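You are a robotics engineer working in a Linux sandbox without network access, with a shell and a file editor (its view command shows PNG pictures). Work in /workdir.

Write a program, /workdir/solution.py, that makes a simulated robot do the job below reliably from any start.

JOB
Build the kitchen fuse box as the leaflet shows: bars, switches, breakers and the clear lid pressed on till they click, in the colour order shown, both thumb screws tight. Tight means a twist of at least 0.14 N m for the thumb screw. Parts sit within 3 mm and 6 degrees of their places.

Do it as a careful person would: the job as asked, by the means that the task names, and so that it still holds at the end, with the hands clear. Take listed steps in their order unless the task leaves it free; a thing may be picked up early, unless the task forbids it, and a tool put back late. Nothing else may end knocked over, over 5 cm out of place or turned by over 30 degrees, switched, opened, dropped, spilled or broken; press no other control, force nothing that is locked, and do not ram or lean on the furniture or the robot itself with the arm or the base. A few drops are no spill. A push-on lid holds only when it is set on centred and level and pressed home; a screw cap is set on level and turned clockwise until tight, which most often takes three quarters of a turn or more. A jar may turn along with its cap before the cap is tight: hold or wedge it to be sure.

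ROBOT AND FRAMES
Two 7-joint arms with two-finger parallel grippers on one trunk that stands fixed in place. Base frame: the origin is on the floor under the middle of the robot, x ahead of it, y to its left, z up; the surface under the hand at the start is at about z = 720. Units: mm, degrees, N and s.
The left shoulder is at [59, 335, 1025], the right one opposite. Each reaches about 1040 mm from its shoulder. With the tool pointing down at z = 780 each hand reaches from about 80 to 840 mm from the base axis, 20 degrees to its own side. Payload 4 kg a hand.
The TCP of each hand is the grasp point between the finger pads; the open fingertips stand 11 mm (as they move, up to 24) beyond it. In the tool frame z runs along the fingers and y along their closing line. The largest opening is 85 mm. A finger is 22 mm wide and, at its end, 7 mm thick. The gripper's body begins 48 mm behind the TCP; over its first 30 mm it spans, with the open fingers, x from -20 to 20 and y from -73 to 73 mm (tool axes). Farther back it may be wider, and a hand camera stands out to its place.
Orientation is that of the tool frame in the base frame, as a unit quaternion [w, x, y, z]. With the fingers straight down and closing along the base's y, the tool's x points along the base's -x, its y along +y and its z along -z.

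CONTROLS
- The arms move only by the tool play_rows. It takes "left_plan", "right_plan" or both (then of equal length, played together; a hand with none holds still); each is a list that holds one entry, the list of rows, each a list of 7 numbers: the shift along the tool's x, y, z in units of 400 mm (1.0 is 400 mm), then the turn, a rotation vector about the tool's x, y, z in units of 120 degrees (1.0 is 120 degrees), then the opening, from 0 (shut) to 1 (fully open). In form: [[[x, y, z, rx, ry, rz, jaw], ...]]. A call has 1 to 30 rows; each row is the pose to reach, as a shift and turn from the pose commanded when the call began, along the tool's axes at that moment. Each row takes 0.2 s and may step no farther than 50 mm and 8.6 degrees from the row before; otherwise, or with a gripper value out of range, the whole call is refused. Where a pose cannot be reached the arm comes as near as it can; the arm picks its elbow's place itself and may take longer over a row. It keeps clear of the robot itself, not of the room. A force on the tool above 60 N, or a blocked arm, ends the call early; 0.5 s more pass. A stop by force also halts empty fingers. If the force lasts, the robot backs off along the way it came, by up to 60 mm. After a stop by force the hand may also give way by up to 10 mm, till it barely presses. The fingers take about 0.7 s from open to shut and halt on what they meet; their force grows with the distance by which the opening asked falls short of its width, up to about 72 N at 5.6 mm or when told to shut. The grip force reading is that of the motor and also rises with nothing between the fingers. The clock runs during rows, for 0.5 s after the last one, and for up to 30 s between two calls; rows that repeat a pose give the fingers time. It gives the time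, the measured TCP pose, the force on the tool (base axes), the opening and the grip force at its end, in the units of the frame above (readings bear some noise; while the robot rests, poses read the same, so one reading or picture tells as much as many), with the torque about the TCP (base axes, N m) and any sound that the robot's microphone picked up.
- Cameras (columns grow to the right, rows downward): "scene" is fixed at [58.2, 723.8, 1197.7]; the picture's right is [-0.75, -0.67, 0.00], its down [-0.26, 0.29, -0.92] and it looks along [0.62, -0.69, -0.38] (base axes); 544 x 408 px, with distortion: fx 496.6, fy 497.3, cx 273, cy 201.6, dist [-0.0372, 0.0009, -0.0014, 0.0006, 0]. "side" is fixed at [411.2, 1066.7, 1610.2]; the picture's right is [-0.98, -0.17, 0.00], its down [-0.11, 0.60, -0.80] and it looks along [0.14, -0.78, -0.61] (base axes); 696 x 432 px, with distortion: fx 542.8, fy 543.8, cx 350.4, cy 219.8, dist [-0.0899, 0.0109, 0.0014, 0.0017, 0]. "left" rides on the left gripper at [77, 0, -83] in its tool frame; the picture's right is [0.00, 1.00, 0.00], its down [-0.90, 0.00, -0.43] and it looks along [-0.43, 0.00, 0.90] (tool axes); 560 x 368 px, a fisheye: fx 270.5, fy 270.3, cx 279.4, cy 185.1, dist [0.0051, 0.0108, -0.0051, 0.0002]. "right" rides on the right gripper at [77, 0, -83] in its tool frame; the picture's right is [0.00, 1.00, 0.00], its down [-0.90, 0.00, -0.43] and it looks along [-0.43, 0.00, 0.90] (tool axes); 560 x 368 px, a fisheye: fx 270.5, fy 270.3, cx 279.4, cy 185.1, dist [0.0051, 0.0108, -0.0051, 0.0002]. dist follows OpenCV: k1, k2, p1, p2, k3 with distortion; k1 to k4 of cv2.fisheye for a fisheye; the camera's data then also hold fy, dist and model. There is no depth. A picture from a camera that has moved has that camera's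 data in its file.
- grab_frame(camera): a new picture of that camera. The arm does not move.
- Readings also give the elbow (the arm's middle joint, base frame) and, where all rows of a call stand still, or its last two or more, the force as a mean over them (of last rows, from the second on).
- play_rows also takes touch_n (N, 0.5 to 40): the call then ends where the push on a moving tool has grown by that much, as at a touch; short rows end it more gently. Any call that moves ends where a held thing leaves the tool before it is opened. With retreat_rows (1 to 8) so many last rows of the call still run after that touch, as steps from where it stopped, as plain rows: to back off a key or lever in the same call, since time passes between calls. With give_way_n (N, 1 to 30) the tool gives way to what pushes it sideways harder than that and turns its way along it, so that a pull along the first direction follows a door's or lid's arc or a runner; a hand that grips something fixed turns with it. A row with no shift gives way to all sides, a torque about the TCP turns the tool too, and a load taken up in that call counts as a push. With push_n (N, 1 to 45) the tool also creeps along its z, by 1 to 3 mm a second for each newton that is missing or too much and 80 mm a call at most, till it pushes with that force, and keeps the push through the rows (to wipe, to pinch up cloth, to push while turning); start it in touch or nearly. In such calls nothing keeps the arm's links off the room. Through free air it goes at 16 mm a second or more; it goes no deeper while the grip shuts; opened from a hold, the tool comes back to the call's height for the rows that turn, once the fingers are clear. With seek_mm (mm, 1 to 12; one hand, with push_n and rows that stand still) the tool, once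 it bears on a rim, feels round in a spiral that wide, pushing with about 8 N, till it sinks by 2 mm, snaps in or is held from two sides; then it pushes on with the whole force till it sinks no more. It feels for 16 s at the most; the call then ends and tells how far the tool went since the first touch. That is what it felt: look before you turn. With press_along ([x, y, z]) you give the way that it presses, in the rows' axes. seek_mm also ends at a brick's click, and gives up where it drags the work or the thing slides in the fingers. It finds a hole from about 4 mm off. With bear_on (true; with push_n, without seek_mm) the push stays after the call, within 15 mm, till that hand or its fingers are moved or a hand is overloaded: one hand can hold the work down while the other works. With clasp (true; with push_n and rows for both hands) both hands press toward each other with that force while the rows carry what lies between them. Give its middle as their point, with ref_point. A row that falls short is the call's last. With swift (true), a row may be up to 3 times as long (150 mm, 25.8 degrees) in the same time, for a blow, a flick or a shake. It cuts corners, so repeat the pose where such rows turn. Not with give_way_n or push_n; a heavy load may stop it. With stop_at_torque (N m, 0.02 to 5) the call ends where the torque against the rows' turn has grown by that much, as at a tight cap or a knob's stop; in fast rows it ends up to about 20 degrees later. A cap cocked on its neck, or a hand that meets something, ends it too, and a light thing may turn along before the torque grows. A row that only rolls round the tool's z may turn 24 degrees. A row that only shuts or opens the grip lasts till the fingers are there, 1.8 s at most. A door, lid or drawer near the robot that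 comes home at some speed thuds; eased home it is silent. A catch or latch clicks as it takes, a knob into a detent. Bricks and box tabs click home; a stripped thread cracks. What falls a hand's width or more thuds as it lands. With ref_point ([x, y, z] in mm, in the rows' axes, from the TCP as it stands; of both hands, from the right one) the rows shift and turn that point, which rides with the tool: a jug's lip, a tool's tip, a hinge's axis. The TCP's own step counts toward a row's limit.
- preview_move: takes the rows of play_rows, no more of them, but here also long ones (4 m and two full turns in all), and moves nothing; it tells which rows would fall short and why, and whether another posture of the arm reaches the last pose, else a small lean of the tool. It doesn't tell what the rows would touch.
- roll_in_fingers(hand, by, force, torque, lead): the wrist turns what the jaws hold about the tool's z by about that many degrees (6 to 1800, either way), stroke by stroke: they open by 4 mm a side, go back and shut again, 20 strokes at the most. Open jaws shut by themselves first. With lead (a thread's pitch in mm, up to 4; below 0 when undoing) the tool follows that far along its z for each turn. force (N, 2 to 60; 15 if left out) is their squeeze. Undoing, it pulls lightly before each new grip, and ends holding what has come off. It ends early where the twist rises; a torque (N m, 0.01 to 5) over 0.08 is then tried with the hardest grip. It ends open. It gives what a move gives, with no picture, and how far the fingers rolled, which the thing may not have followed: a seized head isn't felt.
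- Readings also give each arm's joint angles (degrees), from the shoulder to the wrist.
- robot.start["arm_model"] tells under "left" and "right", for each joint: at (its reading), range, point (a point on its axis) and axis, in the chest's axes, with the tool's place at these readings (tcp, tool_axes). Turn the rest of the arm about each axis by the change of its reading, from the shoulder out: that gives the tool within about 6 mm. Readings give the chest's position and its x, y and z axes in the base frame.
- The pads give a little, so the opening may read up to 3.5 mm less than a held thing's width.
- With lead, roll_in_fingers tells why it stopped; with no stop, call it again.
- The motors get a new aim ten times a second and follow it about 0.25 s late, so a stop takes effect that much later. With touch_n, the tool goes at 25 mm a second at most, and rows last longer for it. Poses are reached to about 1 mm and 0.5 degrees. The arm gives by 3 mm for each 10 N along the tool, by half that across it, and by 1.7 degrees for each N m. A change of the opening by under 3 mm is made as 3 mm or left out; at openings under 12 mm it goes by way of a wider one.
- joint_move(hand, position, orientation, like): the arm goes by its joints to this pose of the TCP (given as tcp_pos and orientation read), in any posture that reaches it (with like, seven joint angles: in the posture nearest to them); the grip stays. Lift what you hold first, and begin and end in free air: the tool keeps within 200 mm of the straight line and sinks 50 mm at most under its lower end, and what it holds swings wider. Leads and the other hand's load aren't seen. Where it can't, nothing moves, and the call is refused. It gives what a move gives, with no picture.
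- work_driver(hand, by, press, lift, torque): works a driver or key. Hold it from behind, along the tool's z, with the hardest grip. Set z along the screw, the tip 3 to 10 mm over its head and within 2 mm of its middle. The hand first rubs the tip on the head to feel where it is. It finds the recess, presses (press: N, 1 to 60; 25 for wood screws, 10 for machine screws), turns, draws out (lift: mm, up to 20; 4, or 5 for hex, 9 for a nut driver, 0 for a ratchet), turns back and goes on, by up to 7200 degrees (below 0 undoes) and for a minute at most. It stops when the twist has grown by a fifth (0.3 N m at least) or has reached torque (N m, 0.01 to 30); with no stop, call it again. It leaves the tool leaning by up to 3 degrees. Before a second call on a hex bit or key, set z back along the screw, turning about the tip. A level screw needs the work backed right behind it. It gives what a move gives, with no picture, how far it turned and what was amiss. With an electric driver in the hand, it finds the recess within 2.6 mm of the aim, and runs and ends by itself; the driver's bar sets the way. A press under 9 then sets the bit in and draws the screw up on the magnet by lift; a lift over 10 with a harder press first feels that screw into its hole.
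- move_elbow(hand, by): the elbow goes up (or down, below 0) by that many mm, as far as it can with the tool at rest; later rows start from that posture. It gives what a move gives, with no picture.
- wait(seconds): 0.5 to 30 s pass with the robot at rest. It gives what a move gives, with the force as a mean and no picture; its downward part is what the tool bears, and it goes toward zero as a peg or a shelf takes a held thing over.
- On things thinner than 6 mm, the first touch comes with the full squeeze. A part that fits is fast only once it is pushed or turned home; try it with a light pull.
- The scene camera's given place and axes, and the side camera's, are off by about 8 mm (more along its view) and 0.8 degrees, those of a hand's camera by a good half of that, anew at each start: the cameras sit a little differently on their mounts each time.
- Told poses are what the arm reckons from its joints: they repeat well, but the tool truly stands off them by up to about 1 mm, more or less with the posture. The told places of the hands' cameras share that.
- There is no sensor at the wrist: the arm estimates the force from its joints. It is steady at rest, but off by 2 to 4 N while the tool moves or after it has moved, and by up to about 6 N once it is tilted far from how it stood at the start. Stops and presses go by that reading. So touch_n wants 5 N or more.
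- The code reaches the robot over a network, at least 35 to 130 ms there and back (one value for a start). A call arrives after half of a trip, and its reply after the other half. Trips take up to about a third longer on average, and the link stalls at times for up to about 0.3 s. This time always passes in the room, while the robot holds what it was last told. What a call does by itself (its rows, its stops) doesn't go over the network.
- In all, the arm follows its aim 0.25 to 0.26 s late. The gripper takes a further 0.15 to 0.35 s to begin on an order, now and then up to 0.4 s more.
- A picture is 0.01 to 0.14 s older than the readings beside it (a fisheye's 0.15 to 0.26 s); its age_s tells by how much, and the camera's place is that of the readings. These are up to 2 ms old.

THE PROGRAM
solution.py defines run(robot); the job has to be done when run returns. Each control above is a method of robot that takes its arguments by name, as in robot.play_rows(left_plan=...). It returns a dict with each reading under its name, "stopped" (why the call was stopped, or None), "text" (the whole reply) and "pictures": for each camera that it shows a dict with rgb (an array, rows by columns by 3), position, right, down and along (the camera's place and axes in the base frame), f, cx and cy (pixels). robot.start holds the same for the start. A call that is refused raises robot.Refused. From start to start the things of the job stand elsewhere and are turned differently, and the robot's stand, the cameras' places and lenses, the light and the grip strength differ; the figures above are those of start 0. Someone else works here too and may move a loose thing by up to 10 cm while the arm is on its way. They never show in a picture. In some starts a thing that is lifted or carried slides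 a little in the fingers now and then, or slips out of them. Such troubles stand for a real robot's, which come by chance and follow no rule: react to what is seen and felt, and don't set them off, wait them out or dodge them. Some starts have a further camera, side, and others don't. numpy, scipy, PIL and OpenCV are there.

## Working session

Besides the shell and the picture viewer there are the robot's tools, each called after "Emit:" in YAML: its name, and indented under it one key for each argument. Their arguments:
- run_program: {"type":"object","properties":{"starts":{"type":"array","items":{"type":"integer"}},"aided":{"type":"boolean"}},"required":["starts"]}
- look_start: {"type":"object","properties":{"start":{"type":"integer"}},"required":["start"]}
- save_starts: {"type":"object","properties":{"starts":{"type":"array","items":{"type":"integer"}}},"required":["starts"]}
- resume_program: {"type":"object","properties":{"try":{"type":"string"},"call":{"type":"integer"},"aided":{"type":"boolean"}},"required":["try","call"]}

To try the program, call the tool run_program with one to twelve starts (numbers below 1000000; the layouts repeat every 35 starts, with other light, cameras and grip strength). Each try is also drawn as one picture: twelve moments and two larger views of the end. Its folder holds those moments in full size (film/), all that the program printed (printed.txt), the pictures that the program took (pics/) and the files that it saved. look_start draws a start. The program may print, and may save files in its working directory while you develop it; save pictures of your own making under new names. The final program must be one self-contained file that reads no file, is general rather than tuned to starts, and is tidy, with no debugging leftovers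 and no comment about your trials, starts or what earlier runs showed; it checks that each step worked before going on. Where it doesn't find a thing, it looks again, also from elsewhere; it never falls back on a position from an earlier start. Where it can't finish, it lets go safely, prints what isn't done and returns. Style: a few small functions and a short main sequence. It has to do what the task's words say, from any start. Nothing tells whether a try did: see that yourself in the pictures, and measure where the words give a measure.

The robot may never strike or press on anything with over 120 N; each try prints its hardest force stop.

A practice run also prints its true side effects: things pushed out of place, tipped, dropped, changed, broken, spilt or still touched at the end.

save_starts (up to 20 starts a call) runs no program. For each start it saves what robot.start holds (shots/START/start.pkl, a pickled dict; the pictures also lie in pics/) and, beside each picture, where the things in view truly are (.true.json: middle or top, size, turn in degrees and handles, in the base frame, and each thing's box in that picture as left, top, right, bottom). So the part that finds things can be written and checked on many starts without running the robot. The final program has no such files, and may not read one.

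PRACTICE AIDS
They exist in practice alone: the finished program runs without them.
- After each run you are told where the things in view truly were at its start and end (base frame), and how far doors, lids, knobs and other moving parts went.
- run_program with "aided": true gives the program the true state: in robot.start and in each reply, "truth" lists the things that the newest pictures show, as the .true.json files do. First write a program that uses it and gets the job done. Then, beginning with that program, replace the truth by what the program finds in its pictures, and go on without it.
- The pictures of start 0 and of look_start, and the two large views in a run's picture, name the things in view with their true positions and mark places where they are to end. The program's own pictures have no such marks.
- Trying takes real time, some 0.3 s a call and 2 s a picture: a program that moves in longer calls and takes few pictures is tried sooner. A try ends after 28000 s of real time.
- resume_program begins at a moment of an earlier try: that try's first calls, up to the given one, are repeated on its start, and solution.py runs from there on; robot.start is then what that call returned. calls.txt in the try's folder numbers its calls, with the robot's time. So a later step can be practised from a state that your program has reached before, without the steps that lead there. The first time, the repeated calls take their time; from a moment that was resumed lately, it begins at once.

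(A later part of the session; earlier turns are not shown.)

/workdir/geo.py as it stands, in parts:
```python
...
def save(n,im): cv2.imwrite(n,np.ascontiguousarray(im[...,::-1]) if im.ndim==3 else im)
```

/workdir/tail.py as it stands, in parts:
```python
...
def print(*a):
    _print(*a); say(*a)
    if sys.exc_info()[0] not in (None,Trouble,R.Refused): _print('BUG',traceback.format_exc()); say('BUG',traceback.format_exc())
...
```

```bash
cd /workdir && ls -t runs/038_start233 runs/038_start233/film && cat runs/038_start233/printed.txt && tail -25 runs/038_start233/calls.txt | cut -c1-260 && ls runs/038_start233/pics | sort -n | tail -8
```

```text
runs/038_start233:
film
printed.txt
pics
solution.py
calls.txt
film.png

runs/038_start233/film:
00_0s.png
01_60s.png
02_157s.png
03_293s.png
04_476s.png
05_770s.png
06_1268s.png
07_1563s.png
08_1924s.png
09_2366s.png
10_3232s.png
11_3693s.png
Trouble: the grommet is not where it was
Trouble: the grommet is not to be found
Trouble: the grommet is not where it was
Trouble: the grommet is not where it was
Trouble: the grommet is not where it was
Trouble: the grommet is not to be found
Trouble: the grommet is not where it was
Trouble: the thumb screw has slipped out of the fingers
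The fuse box is built.
1918 3658.3 s grab_frame
1919 3659.4 s play_rows
1920 3661.9 s play_rows
1921 3663.6 s play_rows
1922 3664.7 s play_rows
1923 3665.9 s play_rows
1924 3668.2 s play_rows
1925 3669.4 s play_rows
1926 3669.4 s grab_frame
1927 3672.3 s play_rows
1928 3673.0 s play_rows
1929 3674.0 s play_rows
1930 3674.0 s grab_frame
1931 3675.5 s play_rows
1932 3678.5 s play_rows
1933 3680.6 s play_rows
1934 3681.4 s play_rows
1935 3682.9 s play_rows
1936 3684.1 s play_rows
1937 3685.2 s play_rows
1938 3685.9 s play_rows
1939 3687.1 s play_rows
1940 3688.0 s play_rows
1941 3691.3 s play_rows
1942 3692.5 s play_rows
1906_left.json
1906_left.png
1990_right.json
1990_right.png
1998_right.json
1998_right.png
2002_right.json
2002_right.png
```

```bash
cd /workdir && cat src/b_parts.py src/i_kit.py
```

```text
# ---------------------------------------------------------------- the kit
# Every shape has its origin under its middle and lies as it does in the finished box:
# x towards the back wall, y along the rail, z up.

PITCH, SLOT_PITCH, POST = 18.6, 55, np.array([64, 105])
MAT_THICKNESS = 12


def frame(colour, x, y, inner, wall, z):
    """Four walls round an opening."""
    long, wide = inner[0] / 2, inner[1] / 2
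    return ([Block(colour, (x + s * long, x + s * (long + wall)), (y - wide - wall, y + wide + wall), z) for s in BOTH]
            + [Block(colour, (x - long, x + long), (y + s * wide, y + s * (wide + wall)), z) for s in BOTH])


def base_shape():
    cuts = np.sort(np.r_[-125, 125, [k * SLOT_PITCH + s * 13.3 for k in (-1, 0, 1) for s in BOTH]])
    blocks = [Block('white', 170, 250, (0, 3)), Block('white', (-85, -82), 250, (3, 40)), Block('white', (82, 85), 250, (3, 14)),
              *(Block('white', (82, 85), span, (14, 40)) for span in cuts.reshape(4, 2)), Block('steel', 35, 11 * PITCH, (3, 10.5)),
              *frame('blue', 56, 42, (15, 57), 2.8, (3, 9.8)), *frame('green', 56, -42, (15, 57), 2.8, (3, 9.8))]
    for s in BOTH:
        end = 1.5 * PITCH + s * 80.6
        blocks += [Block('white', 164, (s * 122, s * 125), (3, 40)), Block('grey', 39.6, (s * 102.3, s * 108.2), (3, 29.8)),
                   disc('white', *s * POST, 6.6, (3, 41)), disc('brass', *s * POST, 6.6, (41, 55.8)),
                   Block('orange', (-62.3, -43.7), (end, end + s * 2.7), (3, 12))]
        for t in BOTH:
            blocks += [Block('white', (t * 75, t * 81), (s * 115, s * 121), (3, 52)),
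                       Block('orange', (t * 6.6 - 53, t * 9.3 - 53), (end - s * 5.6, end), (3, 12))]
    return Shape(blocks, 5)


@functools.cache
def module_shape(colour, ways):
    """A switch or breaker; the grey one is the blank."""
    body, width = 'grey' if colour == 'grey' else 'white', 18 * ways - 0.2
    blocks = [Block(body, 82, width, (4.6, 49)), Block(body, 45, width, (49, 67)),
              *(Block(body, (s * 18, s * 41), width, (0, 4.6)) for s in BOTH)]
    if colour != 'grey':
        blocks += [Block(colour, (-15.8, -8.4), width - 5.4, (67, 76.5)), Block(colour, (2, 21.2), width - 2.6, (67, 67.1)),
                   *(disc('mark', s * 32, 18 * k - 9 * (ways - 1), 3.4, (49, 49.1)) for s in BOTH for k in range(ways))]
    return Shape(blocks)


def bar_shape(colour):
    return Shape([Block(colour, 14, 56, (0, 20)), Block('metal', 10, 51.6, (20, 27))], 3)


def cover_shape():
    return Shape([*(Block('white', (s * 23.5, s * 85), 250, (16, 18.8)) for s in BOTH),
                  *(Block('white', 47, (s * 102.8, s * 125), (16, 18.8)) for s in BOTH), *frame('white', 0, 0, (164, 244), 3, (0, 16)),
                  Block('grey', (40.5, 52.5), 109, (18.8, 33)), Block('yellow', (-70, -56), (-20, 80), (18.8, 18.9)),
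                  *(disc('mark', *s * POST, 2.5, (18.8, 18.9)) for s in BOTH)], 7)


def mat_shape():
    """The mat with its jig and holders, in the frame of the box."""
    blocks = [Block('mat', (-185, 100), 828, (-MAT_THICKNESS, 0))]
    for s in BOTH:
        blocks += [Block('wood', (s * 86, s * 95), 176, (0, 8)), Block('wood', 118, (s * 126, s * 135), (0, 8)),
                   *frame('wood', -154, s * 30 - 115, (6, 6), 8, (0, 12))]
    return Shape(blocks + [wall for y in (-28, 36, 100) for wall in frame('wood', -167, y, (11, 34), 4.2, (0, 6))], 0)


@functools.cache
def hand_shape(opening):
    """The gripper's pads, links and body in the tool frame."""
    gap, tip = opening / 2, fingertip(opening)
    swing = np.radians(46 * (1 - opening / 85))
    inner = (13.2, -77.5), (gap + 6.7, tip - 44.5)
    outer = (30.6 + 31.5 * np.cos(swing), -86 + 31.5 * np.sin(swing)), (gap + 24.7, tip - 51)
    blocks = [Block('dark', 22, (s * gap, s * (gap + 7)), (tip - 37.5, tip)) for s in BOTH]
    blocks += [Block('dark', 22, (s * (gap + 7), s * (gap + 12)), (tip - 38, tip - 16)) for s in BOTH]
    for s in BOTH:
        blocks.append(Block('dark', 28, (s * (gap + 2), s * (gap + 31)), (tip - 56, tip - 38)))
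        for link, width in ((inner, 39), (outer, 28)):
            blocks += [Block('dark', width, (s * (y - 7), s * (y + 7)), (z - 7, z + 7)) for y, z in np.linspace(*link, 6)]
    return Shape(blocks + [Block('dark', 62, 86, (-95, -66))], 0)


def fingertip(opening):
    """How far the fingertips stand beyond the TCP."""
    return np.sqrt(57.5 ** 2 - (opening / 2 - 5.7) ** 2) - 33


MAT = mat_shape()
LEAFLET = Shape([Block('white', (0, 2), 424, (0, 300))], 14)
SURROUNDINGS = Shape([Block('', 900, (s * 700, s * 999), 500) for s in BOTH], 0)
BASE = base_shape()
COVER = cover_shape()
LID = Shape([Block('clear', 53, 212, (0, 28))], 6)
SCREW = Shape([disc('dark', 0, 0, 9.9, (17, 30)), disc('steel', 0, 0, 5, (14.5, 17)), disc('steel', 0, 0, 2.5, (0, 14.5))], 2.5)
GROMMET = Shape([*(Block('dark', (s * 2, s * 5), 31.8, (0, 28.8)) for s in BOTH), Block('dark', 4, 25.6, (3, 28.8))], 3)
BUSBAR = Shape([Block('orange', 12, 160, (0, 21.6)),
                *(Block('orange', (6, 26), (y - 2.5, y + 2.5), (0, 1.4)) for y in (np.arange(8) - 3.5) * PITCH)], 5)


# ---------------------------------------------------------------- the leaflet's steps

RAIL = (('main switch', 'red', 2), ('earth leakage switch', 'yellow', 2), ('purple breaker', 'purple', 1), ('blue breaker', 'blue', 1),
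        ('black breaker', 'dark', 1), ('black breaker', 'dark', 1), ('orange breaker', 'orange', 1), ('green breaker', 'green', 1),
        ('blank module', 'grey', 1))


class Part(Thing):
    """A thing that goes into the box.

    seat is its place in the box, releases are the heights above that at which the fingers may let go,
    and entry is the height within which it is in its guides. It comes down a sidestep clear of its neighbour.
    misses counts, by their width, the grasps that did not hold it where it lies.
    """

    def __init__(self, name, shape, grips, seat, entry, snaps=False, releases=(0,), sidestep=0, steady_ups=None, **symmetry):
        super().__init__(name, shape, **symmetry)
        self.grips, self.seat, self.entry, self.snaps, self.releases, self.sidestep = grips, seat, entry, snaps, releases, sidestep
        self.steady_ups, self.misses = steady_ups or self.ups, collections.Counter()
        self.sure = self.handled = self.tumbled = self.doubted = self.fitted = False

    def lose(self, why):
        """Marks it as to be looked for."""
        self.sure = False
        raise Trouble(f'the {self.name} {why}')

    def try_in(self, grip):
        """Notes a try at putting it in with this grip, which makes another one the likelier choice should there be a next try."""
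        self.grips = [own._replace(costs=own.costs + (own is grip)) for own in self.grips]

    def fit_in(self, box):
        self.fitted = True
        self.place(box @ self.seat)

    def offset(self, pose):
        """By how many mm and degrees it is off a pose."""
        ways = apart(middle_of(self.shape, self.pose @ self.twins), middle_of(self.shape, pose))
        return norm(ways[:, :3]).min(), norm(ways[:, 3:]).min()


def grommets():
    rubber = Block('', 10, 31.8, (0, 28.8))
    grips = [grip_across(X, GROMMET, rubber, [1]), grip_across(Y, GROMMET, rubber, [1]), grip_across(Z, GROMMET, rubber)]
    return [Part('grommet', GROMMET, grips, shift(83.5, k * SLOT_PITCH, 10.6), 23, releases=(0, 4, 8, 12, 16), twins=2, ups=(Z, X), odd_ups=(Y,))
            for k in (1, 0, -1)]


def bars():
    shape, plastic = bar_shape('blue'), Block('', 14, 56, (0, 20))
    grips = [grip_across(X, shape, plastic, [1]), grip_across(Y, shape, plastic, [1]), grip_across(Z, shape, Block('', 10, 51.6, (0, 27)))]
    return [*(Part(f'{colour} bar', bar_shape(colour), grips, shift(56, y, 3), 4.5, True, twins=2, ups=(Z, X), odd_ups=(-Z,))
              for colour, y in (('blue', 42), ('green', -42))),
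            Part('busbar', BUSBAR, [grip_across(X, BUSBAR, Block('', 12, 160, (2, 21.6)))], shift(-53, 1.5 * PITCH, 3), 6.5, odd_ups=(-X, -Z))]


@functools.cache
def module_grips(ways):
    shape, width = module_shape('red', ways), 18 * ways - 0.2
    return [grip_across(X, shape, Block('', 45, width, (49, 67))), grip_across(Y, shape, Block('', 45, width, (10, 67))),
            *(grip_across(axis, shape, Block('', (s * 23, s * 41), width, (0, 49))) for s in BOTH for axis in (Y, Z))]


def modules():
    """The switches, the breakers and the blank, from right to left."""
    start = -5.5 * PITCH
    for name, colour, ways in RAIL:
        symmetry = dict(twins=2, ups=(Z, Y), odd_ups=(X,)) if colour == 'grey' else dict(ups=(Z, Y, -Y), odd_ups=(X, -X))
        yield Part(name, module_shape(colour, ways), module_grips(ways), shift(0, start + ways * PITCH / 2, 5.9), 3.2, True, sidestep=4, **symmetry)
        start += ways * PITCH


def closures():
    """The cover, the screws and the lid; the fingers stay off the lid's foot, where one would jam against the cover's handle."""
    knob = [grip_across(X, SCREW, Block('', 19.8, 6, (17, 30)), [1])]
    handle = grip_across(X, COVER, Block('', (40.5, 52.5), 109, (18.8, 33)))
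    rims = [grip_across(X, COVER, Block('', (-85, -23.5), 109, (0, 18.8))),
            *(grip_across(Y, COVER, Block('', 47, (s * 102.8, s * 125), (0, 18.8))) for s in BOTH)]
    lid = grip_across(X, Shape([*LID.blocks, Block('', 90, 212, (0, 7))], 0), Block('', 53, (10, 55), (0, 28)), [1])
    return [Part('cover', COVER, [handle, *(rim._replace(costs=rim.costs + 4, leeway=4) for rim in rims)], shift(0, 0, 40.5), 6),
            *(Part('thumb screw', SCREW, knob, shift(*s * POST, 44.1), 8.5, releases=(4.7,), steady_ups=(X,), twins=24, ups=(Z, X), odd_ups=(-Z,))
              for s in (-1, 1)),
            Part('clear lid', LID, [lid], shift(0, 0, 60.5), 4.5, True, twins=2)]


@functools.cache
def assembly(parts):
    """The shape of the base with these parts in their seats."""
    return Shape(BASE.blocks + [block.shifted(part.seat[:3, 3]) for part in parts for block in part.shape.blocks], 5)


def kit():
    """All parts in the order in which they go in."""
    return [*grommets(), *bars(), *modules(), *closures()]
```

```bash
cd /workdir && ls runs/038_start233/pics/*.png | sed 's/.*\///' | sort -n | tail -12; python3 - <<'E'
from PIL import Image
import glob,os
fs=sorted(glob.glob('runs/038_start233/pics/*.png'), key=lambda f:int(os.path.basename(f).split('_')[0]))[-6:]
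ims=[Image.open(f).convert('RGB') for f in fs]
W=Image.new('RGB',(560*3,368*2))
for i,im in enumerate(ims): W.paste(im,(560*(i%3),368*(i//3)))
W.save('v/a.png'); print(fs)
E
```

```text
1770_right.png
1774_right.png
1787_right.png
1791_right.png
1878_right.png
1887_right.png
1891_right.png
1900_right.png
1906_left.png
1990_right.png
1998_right.png
2002_right.png
['runs/038_start233/pics/1891_right.png', 'runs/038_start233/pics/1900_right.png', 'runs/038_start233/pics/1906_left.png', 'runs/038_start233/pics/1990_right.png', 'runs/038_start233/pics/1998_right.png', 'runs/038_start233/pics/2002_right.png']
```

View /workdir/v/a.png

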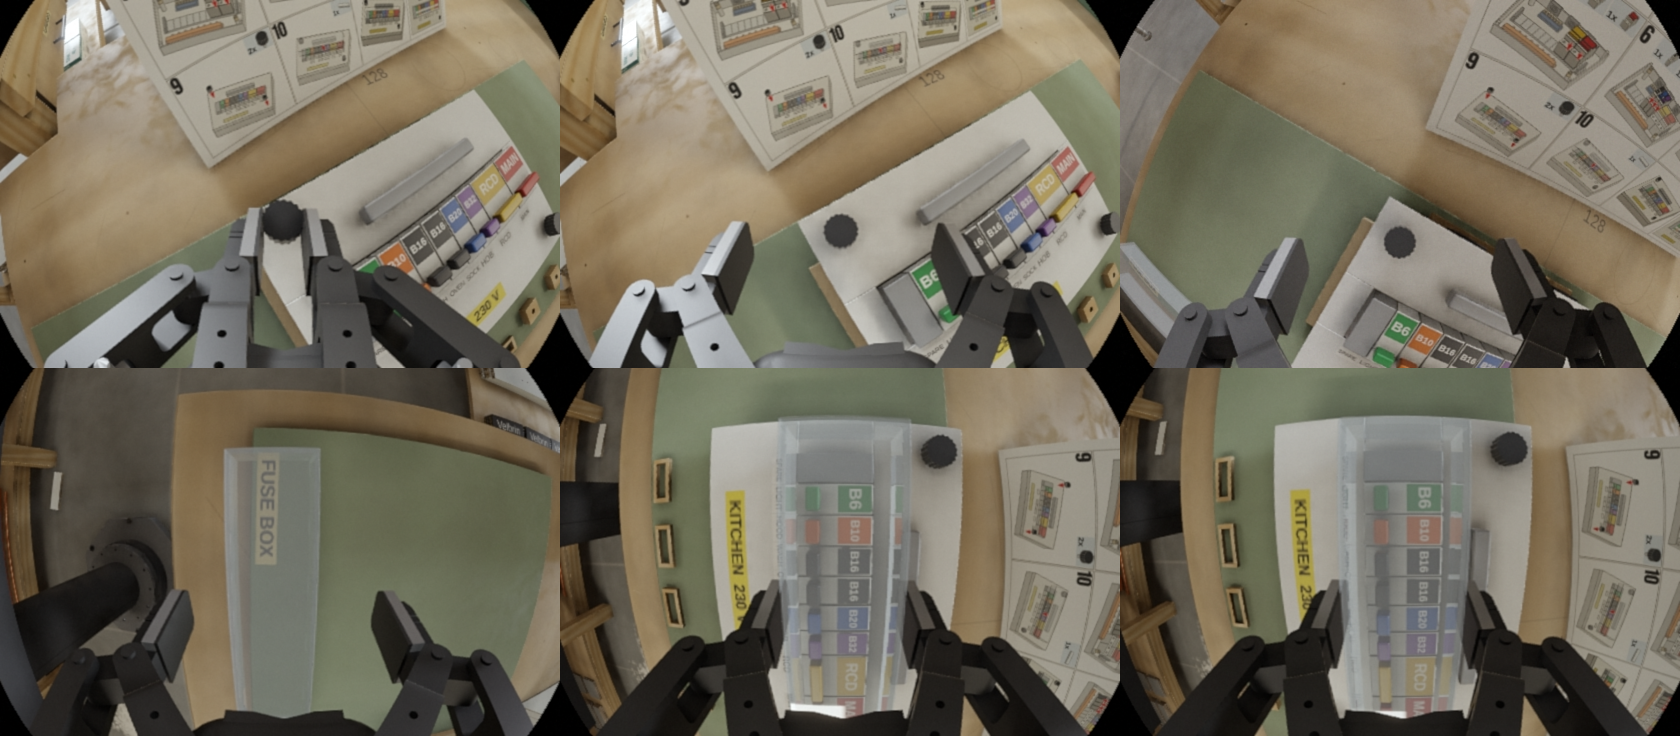

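View /workdir/runs/038_start233/film.png

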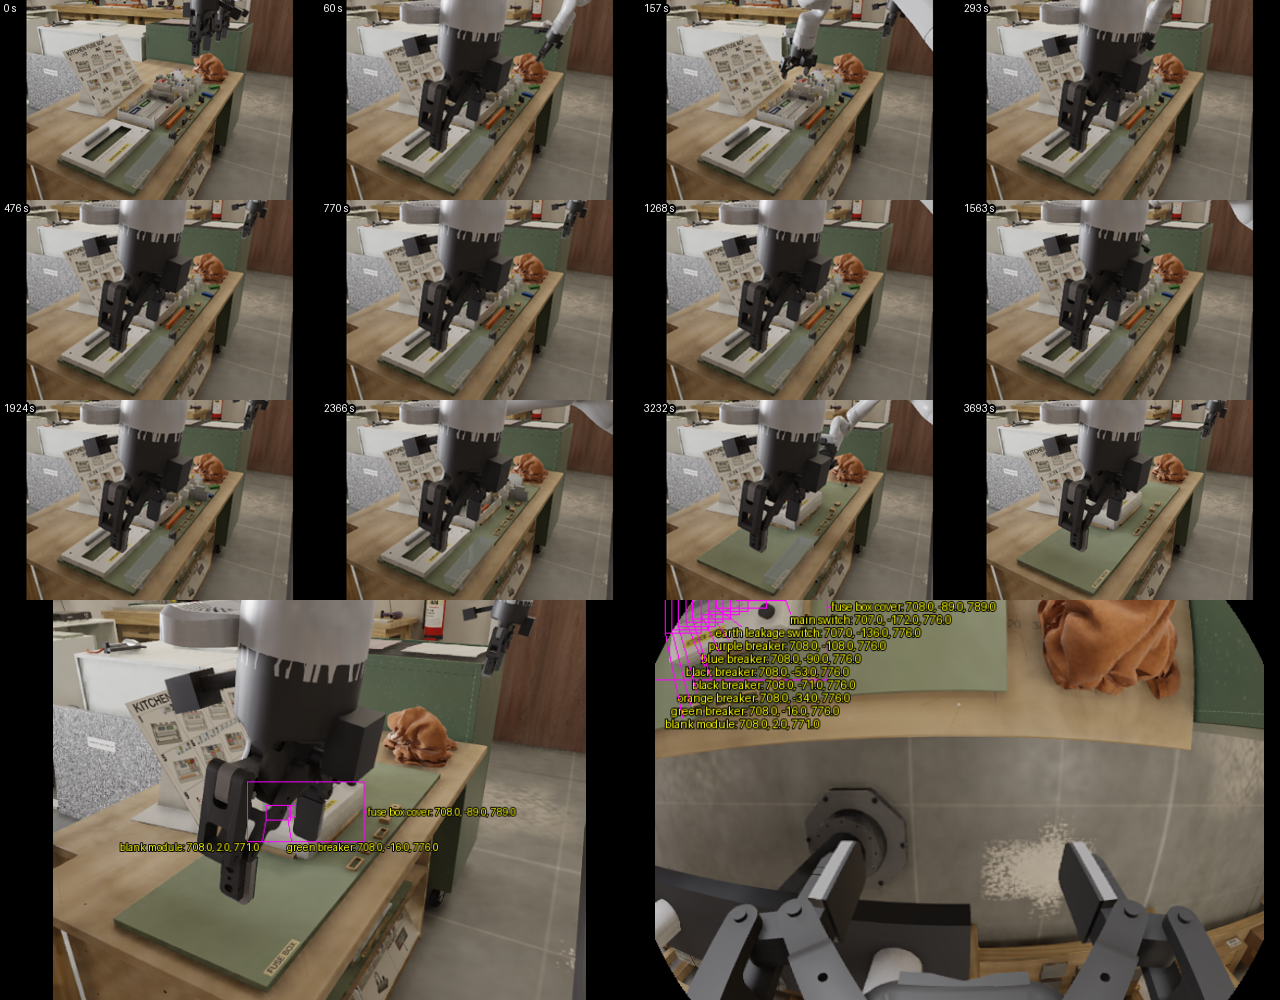

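```bash
cd /workdir && cat src/h_plan.py && cat t90.py
```

```text
# ---------------------------------------------------------------- choosing grasps

PLAY = 7
HOP_COST = 3.5
MARGINS, TIGHT = ((2, 4), (5, 12)), ((1, 4), (4, 12))
WRIST = [disc('', 0, 0, 43, (-150, -95)), disc('', 0, 0, 48, (-250, -150)), Block('', (45, 104), 46, (-125, -68))]
Grip = collections.namedtuple('Grip', 'tools costs width leeway')
Hop = collections.namedtuple('Hop', 'arm start grasp grip target cost')


def skin(blocks, step, sides=1):
    """Points over the faces of blocks, or with two sides only along their edges."""
    points = []
    for block in blocks:
        grid = np.array(list(itertools.product(*(np.linspace(-1, 1, int(2 * half / step) + 2) for half in block.half))))
        grid = grid[(np.abs(grid) == 1).sum(1) >= sides]
        if block.round:
            grid[:, :2] /= norm(grid[:, :2]).clip(1)[:, None]
        points.append(block.mid + grid * block.half)
    return np.vstack(points).astype(np.float32)


@functools.cache
def hand_points(width):
    """Points on the fingers, wherever they are while they shut on this width, and points on the rest of the hand."""
    opening, tip = min(width + PLAY, FULL_OPENING), fingertip(width)
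    pads, blocks = [Block('', 22, (s * width / 2, s * (opening / 2 + 7)), (tip - 37.5, tip)) for s in BOTH], hand_shape(opening).blocks
    rest, kept = np.r_[skin(blocks[4:], 15), skin(WRIST, 25)], []
    rest = rest[np.argsort(-norm(rest * (2, 1, 1) + 150 * Z))]
    while len(rest):
        kept.append(rest[0])
        rest = rest[norm(rest - rest[0]) > np.clip(-rest[0, 2] / 3, 9, 30)]
    return np.r_[skin(pads, 5.6, 2), skin(blocks[2:4], 8, 2)], np.array(kept)


def clear_of(shape, tools, width, axis=0 * X):
    """Indices of the tool poses at which the hand touches the shape at most on its faces across the axis."""
    keep = np.arange(len(tools))
    for points, (margin, _) in zip(hand_points(width), MARGINS):
        points = carry(tools[keep], points)
        for mid, half in zip(shape.mids, shape.halves + np.where(axis, -0.5, margin)):
            clear = ~(np.abs(points - mid.astype(np.float32)) < half).all(-1).any(-1)
            keep, points = keep[clear], points[clear]
    return keep


def grip_across(axis, shape, block, sides=BOTH):
    """The tool poses, in a part's frame, at which the pads take one of its blocks; one side will do for a part with twins."""
    width, a, b, tips = 2 * block.half @ axis, np.roll(axis, 1), np.roll(axis, 2), []
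    for side, angle in itertools.product(sides, range(0, 360, 15)):
        tip = shift(block.mid) @ turn(axis, angle)
        tip[:3, :3] = tip[:3, :3] @ np.array([side * a, side * axis, -b]).T
        steps = (spread(block.half @ way + 6, np.clip(block.half @ way / 3.5, 1.8, 12)) for way in (a, b))
        tips += [shift(u * a + v * b) @ tip for u, v in itertools.product(*steps)]
    face = np.array([block.mid + (u * a + v * b) * block.half for u, v in itertools.product(spread(1, 1 / 6), repeat=2)])
    local = carry(inv(tips), face)
    touched = (np.abs(local[..., 0]) < 10) & (np.abs(local[..., 2] + 18.75) < 18)
    share = (touched.mean(1) * max(1, 4 * (block.half @ a) * (block.half @ b) / 450)).clip(0, 1)
    lever = norm(touched @ face / touched.sum(1, keepdims=True).clip(1) - shape.centre)
    tools, costs = np.float32(tips @ shift(0, 0, -fingertip(width)))[share > 0.16], (4 * (1 - share) ** 2 + lever / 40)[share > 0.16]
    keep = clear_of(shape, tools, width, axis)
    return Grip(tools[keep], costs[keep], width, 2.5)


def pinched(shape, tips, least):
    """For fingertip poses at which the pads would meet a shape nearly face to face: tool poses, costs and widths.

    A pinch is the better the less it slants and the farther from the pads' ends it bears.
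    """
    local = carry(np.float32(inv(tips)), np.float32(shape.edge))
    x, y, z = np.moveaxis(local, -1, 0)
    between, on_pad, contacts = (np.abs(x) < 12) & (z < 1), (np.abs(x) < 9.5) & (z < -1.5), []
    for side in BOTH:
        met = on_pad & (side * y > np.where(between, side * y, -99).max(1, keepdims=True) - 1)
        contacts.append(np.where(met.any(1)[:, None], (met[:, None] @ local)[:, 0] / met.sum(1, keepdims=True).clip(1), -side * 99))
    across, middle = contacts[0] - contacts[1], (contacts[0] + contacts[1]) / 2
    slants, widths = norm(across[:, ::2]) / across[:, 1].clip(1), np.ceil(across[:, 1] / 3 + 0.3).astype(int) * 3
    depths = np.min([np.minimum(-contact[:, 2], 12 - np.abs(contact[:, 0])) for contact in contacts], 0)
    good = (across[:, 1] > least) & (widths <= FULL_OPENING - PLAY) & (slants < 0.5)
    tools = tips[good] @ twist(np.c_[middle[good] * Y - fingertip(widths[good, None]) * Z, 0 * middle[good]])
    return tools, 4 * slants[good] + 14 / depths[good], widths[good]


class Room:
    """The space that the things on the bench leave to the hands."""

    def __init__(self, arms, things, margins=MARGINS):
        self.arms, self.margins = arms, margins
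        self.maps = {margin: height_map(things, margin) for margin in (0, *np.ravel(margins))}

    def costs(self, tools, width, rise=30):
        """For each arm, what speaks against each pose, come to from so far above: lean, stretch, posture and crowding."""
        flat = tools.reshape(-1, 4, 4).astype(np.float32)
        lines = np.array([arm.kinematics.line(flat) for arm in self.arms])
        spans, lean = np.maximum(norm(lines) + 4, norm(lines + rise * Z)), np.degrees(np.arccos(-flat[:, 2, 2].clip(-1, 1)))
        reached = (lean < 63) & (spans < LONGEST_SPAN) & (spans > 330)
        costs, keep = (lean / 45) ** 2 + ((spans - 695).clip(0) / 35) ** 2, np.flatnonzero(reached.any(0))
        for points, (least, ample) in zip(hand_points(width), self.margins):
            points = carry(flat[keep], points)
            clear = (points[..., 2] - height_at(self.maps[least], points)).min(1) > 0.7 * least
            keep, points = keep[clear], points[clear]
            costs[:, keep] += (1 - (points[..., 2] - height_at(self.maps[ample], points)).min(1) / ample).clip(0, 1)
        total = np.full(costs.shape, np.inf, np.float32)
        for index, arm in enumerate(self.arms):
            own = keep[reached[index, keep]]
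            total[index, own] = costs[index, own] + arm.kinematics.postures(flat[own])[1].min(1) / 2
        return np.where(total < 40, total, np.inf).reshape(len(self.arms), *tools.shape[:-2])

    def holds(self, part, grips, pose, rise=30):
        """The costs of holding a part at a pose, by arm, twin and grasp."""
        return np.concatenate([self.costs(pose @ part.twins[:, None] @ grip.tools, grip.width, rise) for grip in grips], -1)

    def reaches(self, part):
        return np.isfinite(self.holds(part, part.grips, part.pose)).any()

    def pinches(self, part):
        """Grasps that meet a small part askew from the robot's side: good enough to lift it out of a tight spot."""
        chance, least, found = np.random.default_rng(), 0.6 * part.grips[0].width, []
        for _ in range(50):
            tips = twist(chance.uniform((-16, 0, -3, 0, 0, 0), (16, 0, 8, 0, 0, 0), (8000, 6)))
            turns = twist(np.zeros((len(tips), 6)))
            turns[:, :3, :3] = Rotation.from_euler('ZXY', chance.uniform((-55, -14, -40), (55, 14, -5), (len(tips), 3)), degrees=True).as_matrix()
            tips = inv(part.pose) @ shift(part.middle) @ turns @ DOWN @ tips
            found.append(pinched(part.shape, tips, least))
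        tools, costs, widths = map(np.concatenate, zip(*found))
        for width in np.unique(widths):
            own = np.flatnonzero(widths == width)
            totals = self.costs(part.pose @ tools[own], width, 10).min(0) + costs[own]
            best = own[totals.argsort()[:min(np.isfinite(totals).sum(), 20)]]
            yield Grip(tools[best], costs[best], width, max(width - least, PLAY - 1))

    def rests(self, part, ups, on_table=False):
        """Poses in which a part can be put down on free stretches of the mat, or lying on the table in front of it."""
        heights, size, spots = self.maps[0], norm(part.shape.high - part.shape.low) / 2, []
        floor, ground = (TABLE, np.roll(heights, -58, 0) > MAT_TOP - 2) if on_table else (MAT_TOP, heights > MAT_TOP - 2)
        masks = heights < floor + 2, heights < MAT_TOP + 15, ground
        clear, airy, footing = (cv2.distanceTransform(np.uint8(mask), cv2.DIST_L2, 5) for mask in masks)
        space = np.minimum(clear, footing * max(1, size / 75))
        cells = np.argwhere(space[::4, ::4] > 20) * 4
        merit = np.minimum(airy[tuple(cells.T)], 90) + 2 * np.minimum(space[tuple(cells.T)], max(45, size)) - 0.2 * np.abs(cells[:, 0] - 200)
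        while len(cells) and len(spots) < 6:
            spots.append(cells[merit.argmax()])
            far = norm(cells - spots[-1]) > 90
            cells, merit = cells[far], merit[far]
        poses = [shift(*(spot + AREA_LOW), floor) @ turn(Z, yaw) @ part.resting(up)
                 for spot, yaw, up in itertools.product(spots, range(0, 360, 30), ups) if not (on_table and up[2] > 0.9)]
        core = part.shape.centre + (part.shape.edge - part.shape.centre) / max(1, size / 50)
        return [pose for pose in poses
                if height_at(clear, carry(pose, part.shape.edge)).min() > 4 and height_at(footing, carry(pose, core)).min() > 4]


def cheapest_hop(room, part, grips, targets, ends, rise=30):
    """The best grasp of a part, and the target to bring it to; ends are the costs at the targets, by arm, twin and grasp."""
    start = room.holds(part, grips, part.pose, rise) + np.concatenate([grip.costs + 2 * part.misses[grip.width] for grip in grips])
    totals = start.min(1) + np.min(ends, (0, 2), initial=np.inf) if targets else np.array([])
    if not np.isfinite(totals).any():
        return None
    arm, grasp = np.unravel_index(totals.argmin(), totals.shape)
    target, twin = divmod(np.argmin([end[arm, :, grasp] for end in ends]), len(part.twins))
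    tool, grip = [(tool, grip) for grip in grips for tool in grip.tools][grasp]
    return Hop(room.arms[arm], part.pose @ part.twins[start[arm, :, grasp].argmin()], tool, grip, targets[target] @ part.twins[twin], totals.min())


def hop_towards(room, part, targets):
    """The first move of the cheapest way to bring a part to one of the targets, with put-downs and new grasps where needed.

    Low targets are preferred, and a last grasp at which the hand's camera looks down on the target.
    """
    quality = np.concatenate([grip.costs for grip in part.grips])
    sights = unit((np.concatenate([grip.tools for grip in part.grips]) @ CAMERA)[:, :3, 3])
    drawbacks = quality * part.snaps + 12 * (1 - sights[:, 2].clip(0) ** 2) ** 4
    ends = [1.5 * room.holds(part, part.grips, target, 50) + drawbacks + (target - targets[0])[2, 3] / 8 for target in targets]
    hop = cheapest_hop(room, part, part.grips, targets, ends)
    if (hop and hop.cost < HOP_COST + 5) or not room.reaches(part):
        return hop
    rests, stops = [], []
    for on_table in (False, True):
        more = room.rests(part, part.steady_ups, on_table)
        rests, stops = rests + more, stops + [room.holds(part, part.grips, rest) for rest in more]
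        later, onward = [], np.min(ends, (0, 2))
        for _ in range(3 if rests else 0):
            later = np.array(stops) + HOP_COST + (np.min(stops, 2) + quality + onward).min((1, 2))[:, None, None, None]
            onward = np.minimum(onward, later.min((0, 2)))
        if hop := cheapest_hop(room, part, part.grips, targets + rests, [*ends, *later]):
            return hop


def hop_aside(room, part, away_from):
    """A move that puts a part down in the open, well away from a spot: by a square grasp or else askew, on a steady side or else as it is."""
    for askew in (False, True):
        grips = list(room.pinches(part)) if askew else part.grips
        for ups in (part.steady_ups, [part.pose[2, :3]]) if grips else ():
            rests = room.rests(part, ups)
            nearness = [4 * np.clip(1.5 - norm(middle_of(part.shape, rest)[:3, 3] - away_from) / 130, 0, 1) for rest in rests]
            if hop := cheapest_hop(room, part, grips, rests, [room.holds(part, grips, rest) + near for rest, near in zip(rests, nearness)], 10):
                return hop
import sys
exec(open('/workdir/dev.py').read())
np.set_printoptions(precision=1,suppress=True,linewidth=200)
ims=[]; S=module_shape('red',2)
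for d,y0,ns,ys in (('038_start236',-40,(449,457,461,531),-225),('038_start239',10,(469,477,481,551),-175)):
    calls=[l.split() for l in open(f'runs/{d}/calls.txt')]; grabs=[int(c[0]) for c in calls if c[3]=='grab_frame']
    fs=files(f'runs/{d}')[-len(grabs):]; M={k:Mount() for k in('left','right')}; ld=lambda f,o=85.2:loadv(f,M['left' if 'left' in f else 'right'],o)
    box,sup=calibrate([ld(f) for f in fs[12:22]],shift(707,y0,732)); print(d,untwist(box),round(sup,2))
    v=ld(fs[grabs.index(ns[0])]); pose,s=fit(S,shift(755,ys-.5,732),[v],(),ON_THE_BENCH,None,NEAR,STEADY); print(' sight',untwist(pose),round(s,2),'tool z',v.tool[:3,2].round(2))
    pickle.dump((M,box),open(f'v/cal{d[-3:]}.pkl','wb'))
    for n in ns[1:]:
        v=ld(fs[grabs.index(n)],35.8); best=[]
        for dz in range(-10,11,4):
            for a in range(-24,25,6):
                g=shift(v.tool[:3,3]+(0,0,-76+dz))@shift(0,0,60)@turn(Y,a)@shift(0,0,-60)
                g=shift(v.tool[:3,:3]@(0,0,0))@g
                for dx in(-6,0,6,12):
                    p,s=fit(S,shift(dx,0,0)@g,[v],(),(4,2,4,1,5,1),g@shift(0,0,60),(4,3,2,1.2,.8),STEADY); best.append((s,p))
        s,p=max(best,key=lambda x:x[0]); print(' ',n,'part',untwist(p),round(s,2),'in tool',(inv(v.tool)@p)[:3,3],'tool',v.tool[:3,3],v.tool[:3,2].round(2))
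        if n!=ns[1]: ims.append(overlay(v,[(S,p)],crop=(190,70,370,270),scale=2))
sheet(ims,4,'v/b.png')
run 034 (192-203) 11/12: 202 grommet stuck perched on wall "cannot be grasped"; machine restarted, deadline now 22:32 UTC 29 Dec
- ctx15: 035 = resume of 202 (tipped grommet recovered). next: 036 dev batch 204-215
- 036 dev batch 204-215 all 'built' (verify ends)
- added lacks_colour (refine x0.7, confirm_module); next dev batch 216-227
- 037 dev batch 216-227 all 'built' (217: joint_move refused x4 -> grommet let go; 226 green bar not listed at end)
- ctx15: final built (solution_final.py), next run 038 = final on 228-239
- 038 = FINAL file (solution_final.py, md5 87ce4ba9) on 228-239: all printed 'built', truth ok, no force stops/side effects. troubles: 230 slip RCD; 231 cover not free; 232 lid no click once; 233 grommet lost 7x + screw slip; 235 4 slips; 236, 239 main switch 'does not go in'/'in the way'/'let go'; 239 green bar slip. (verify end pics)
```

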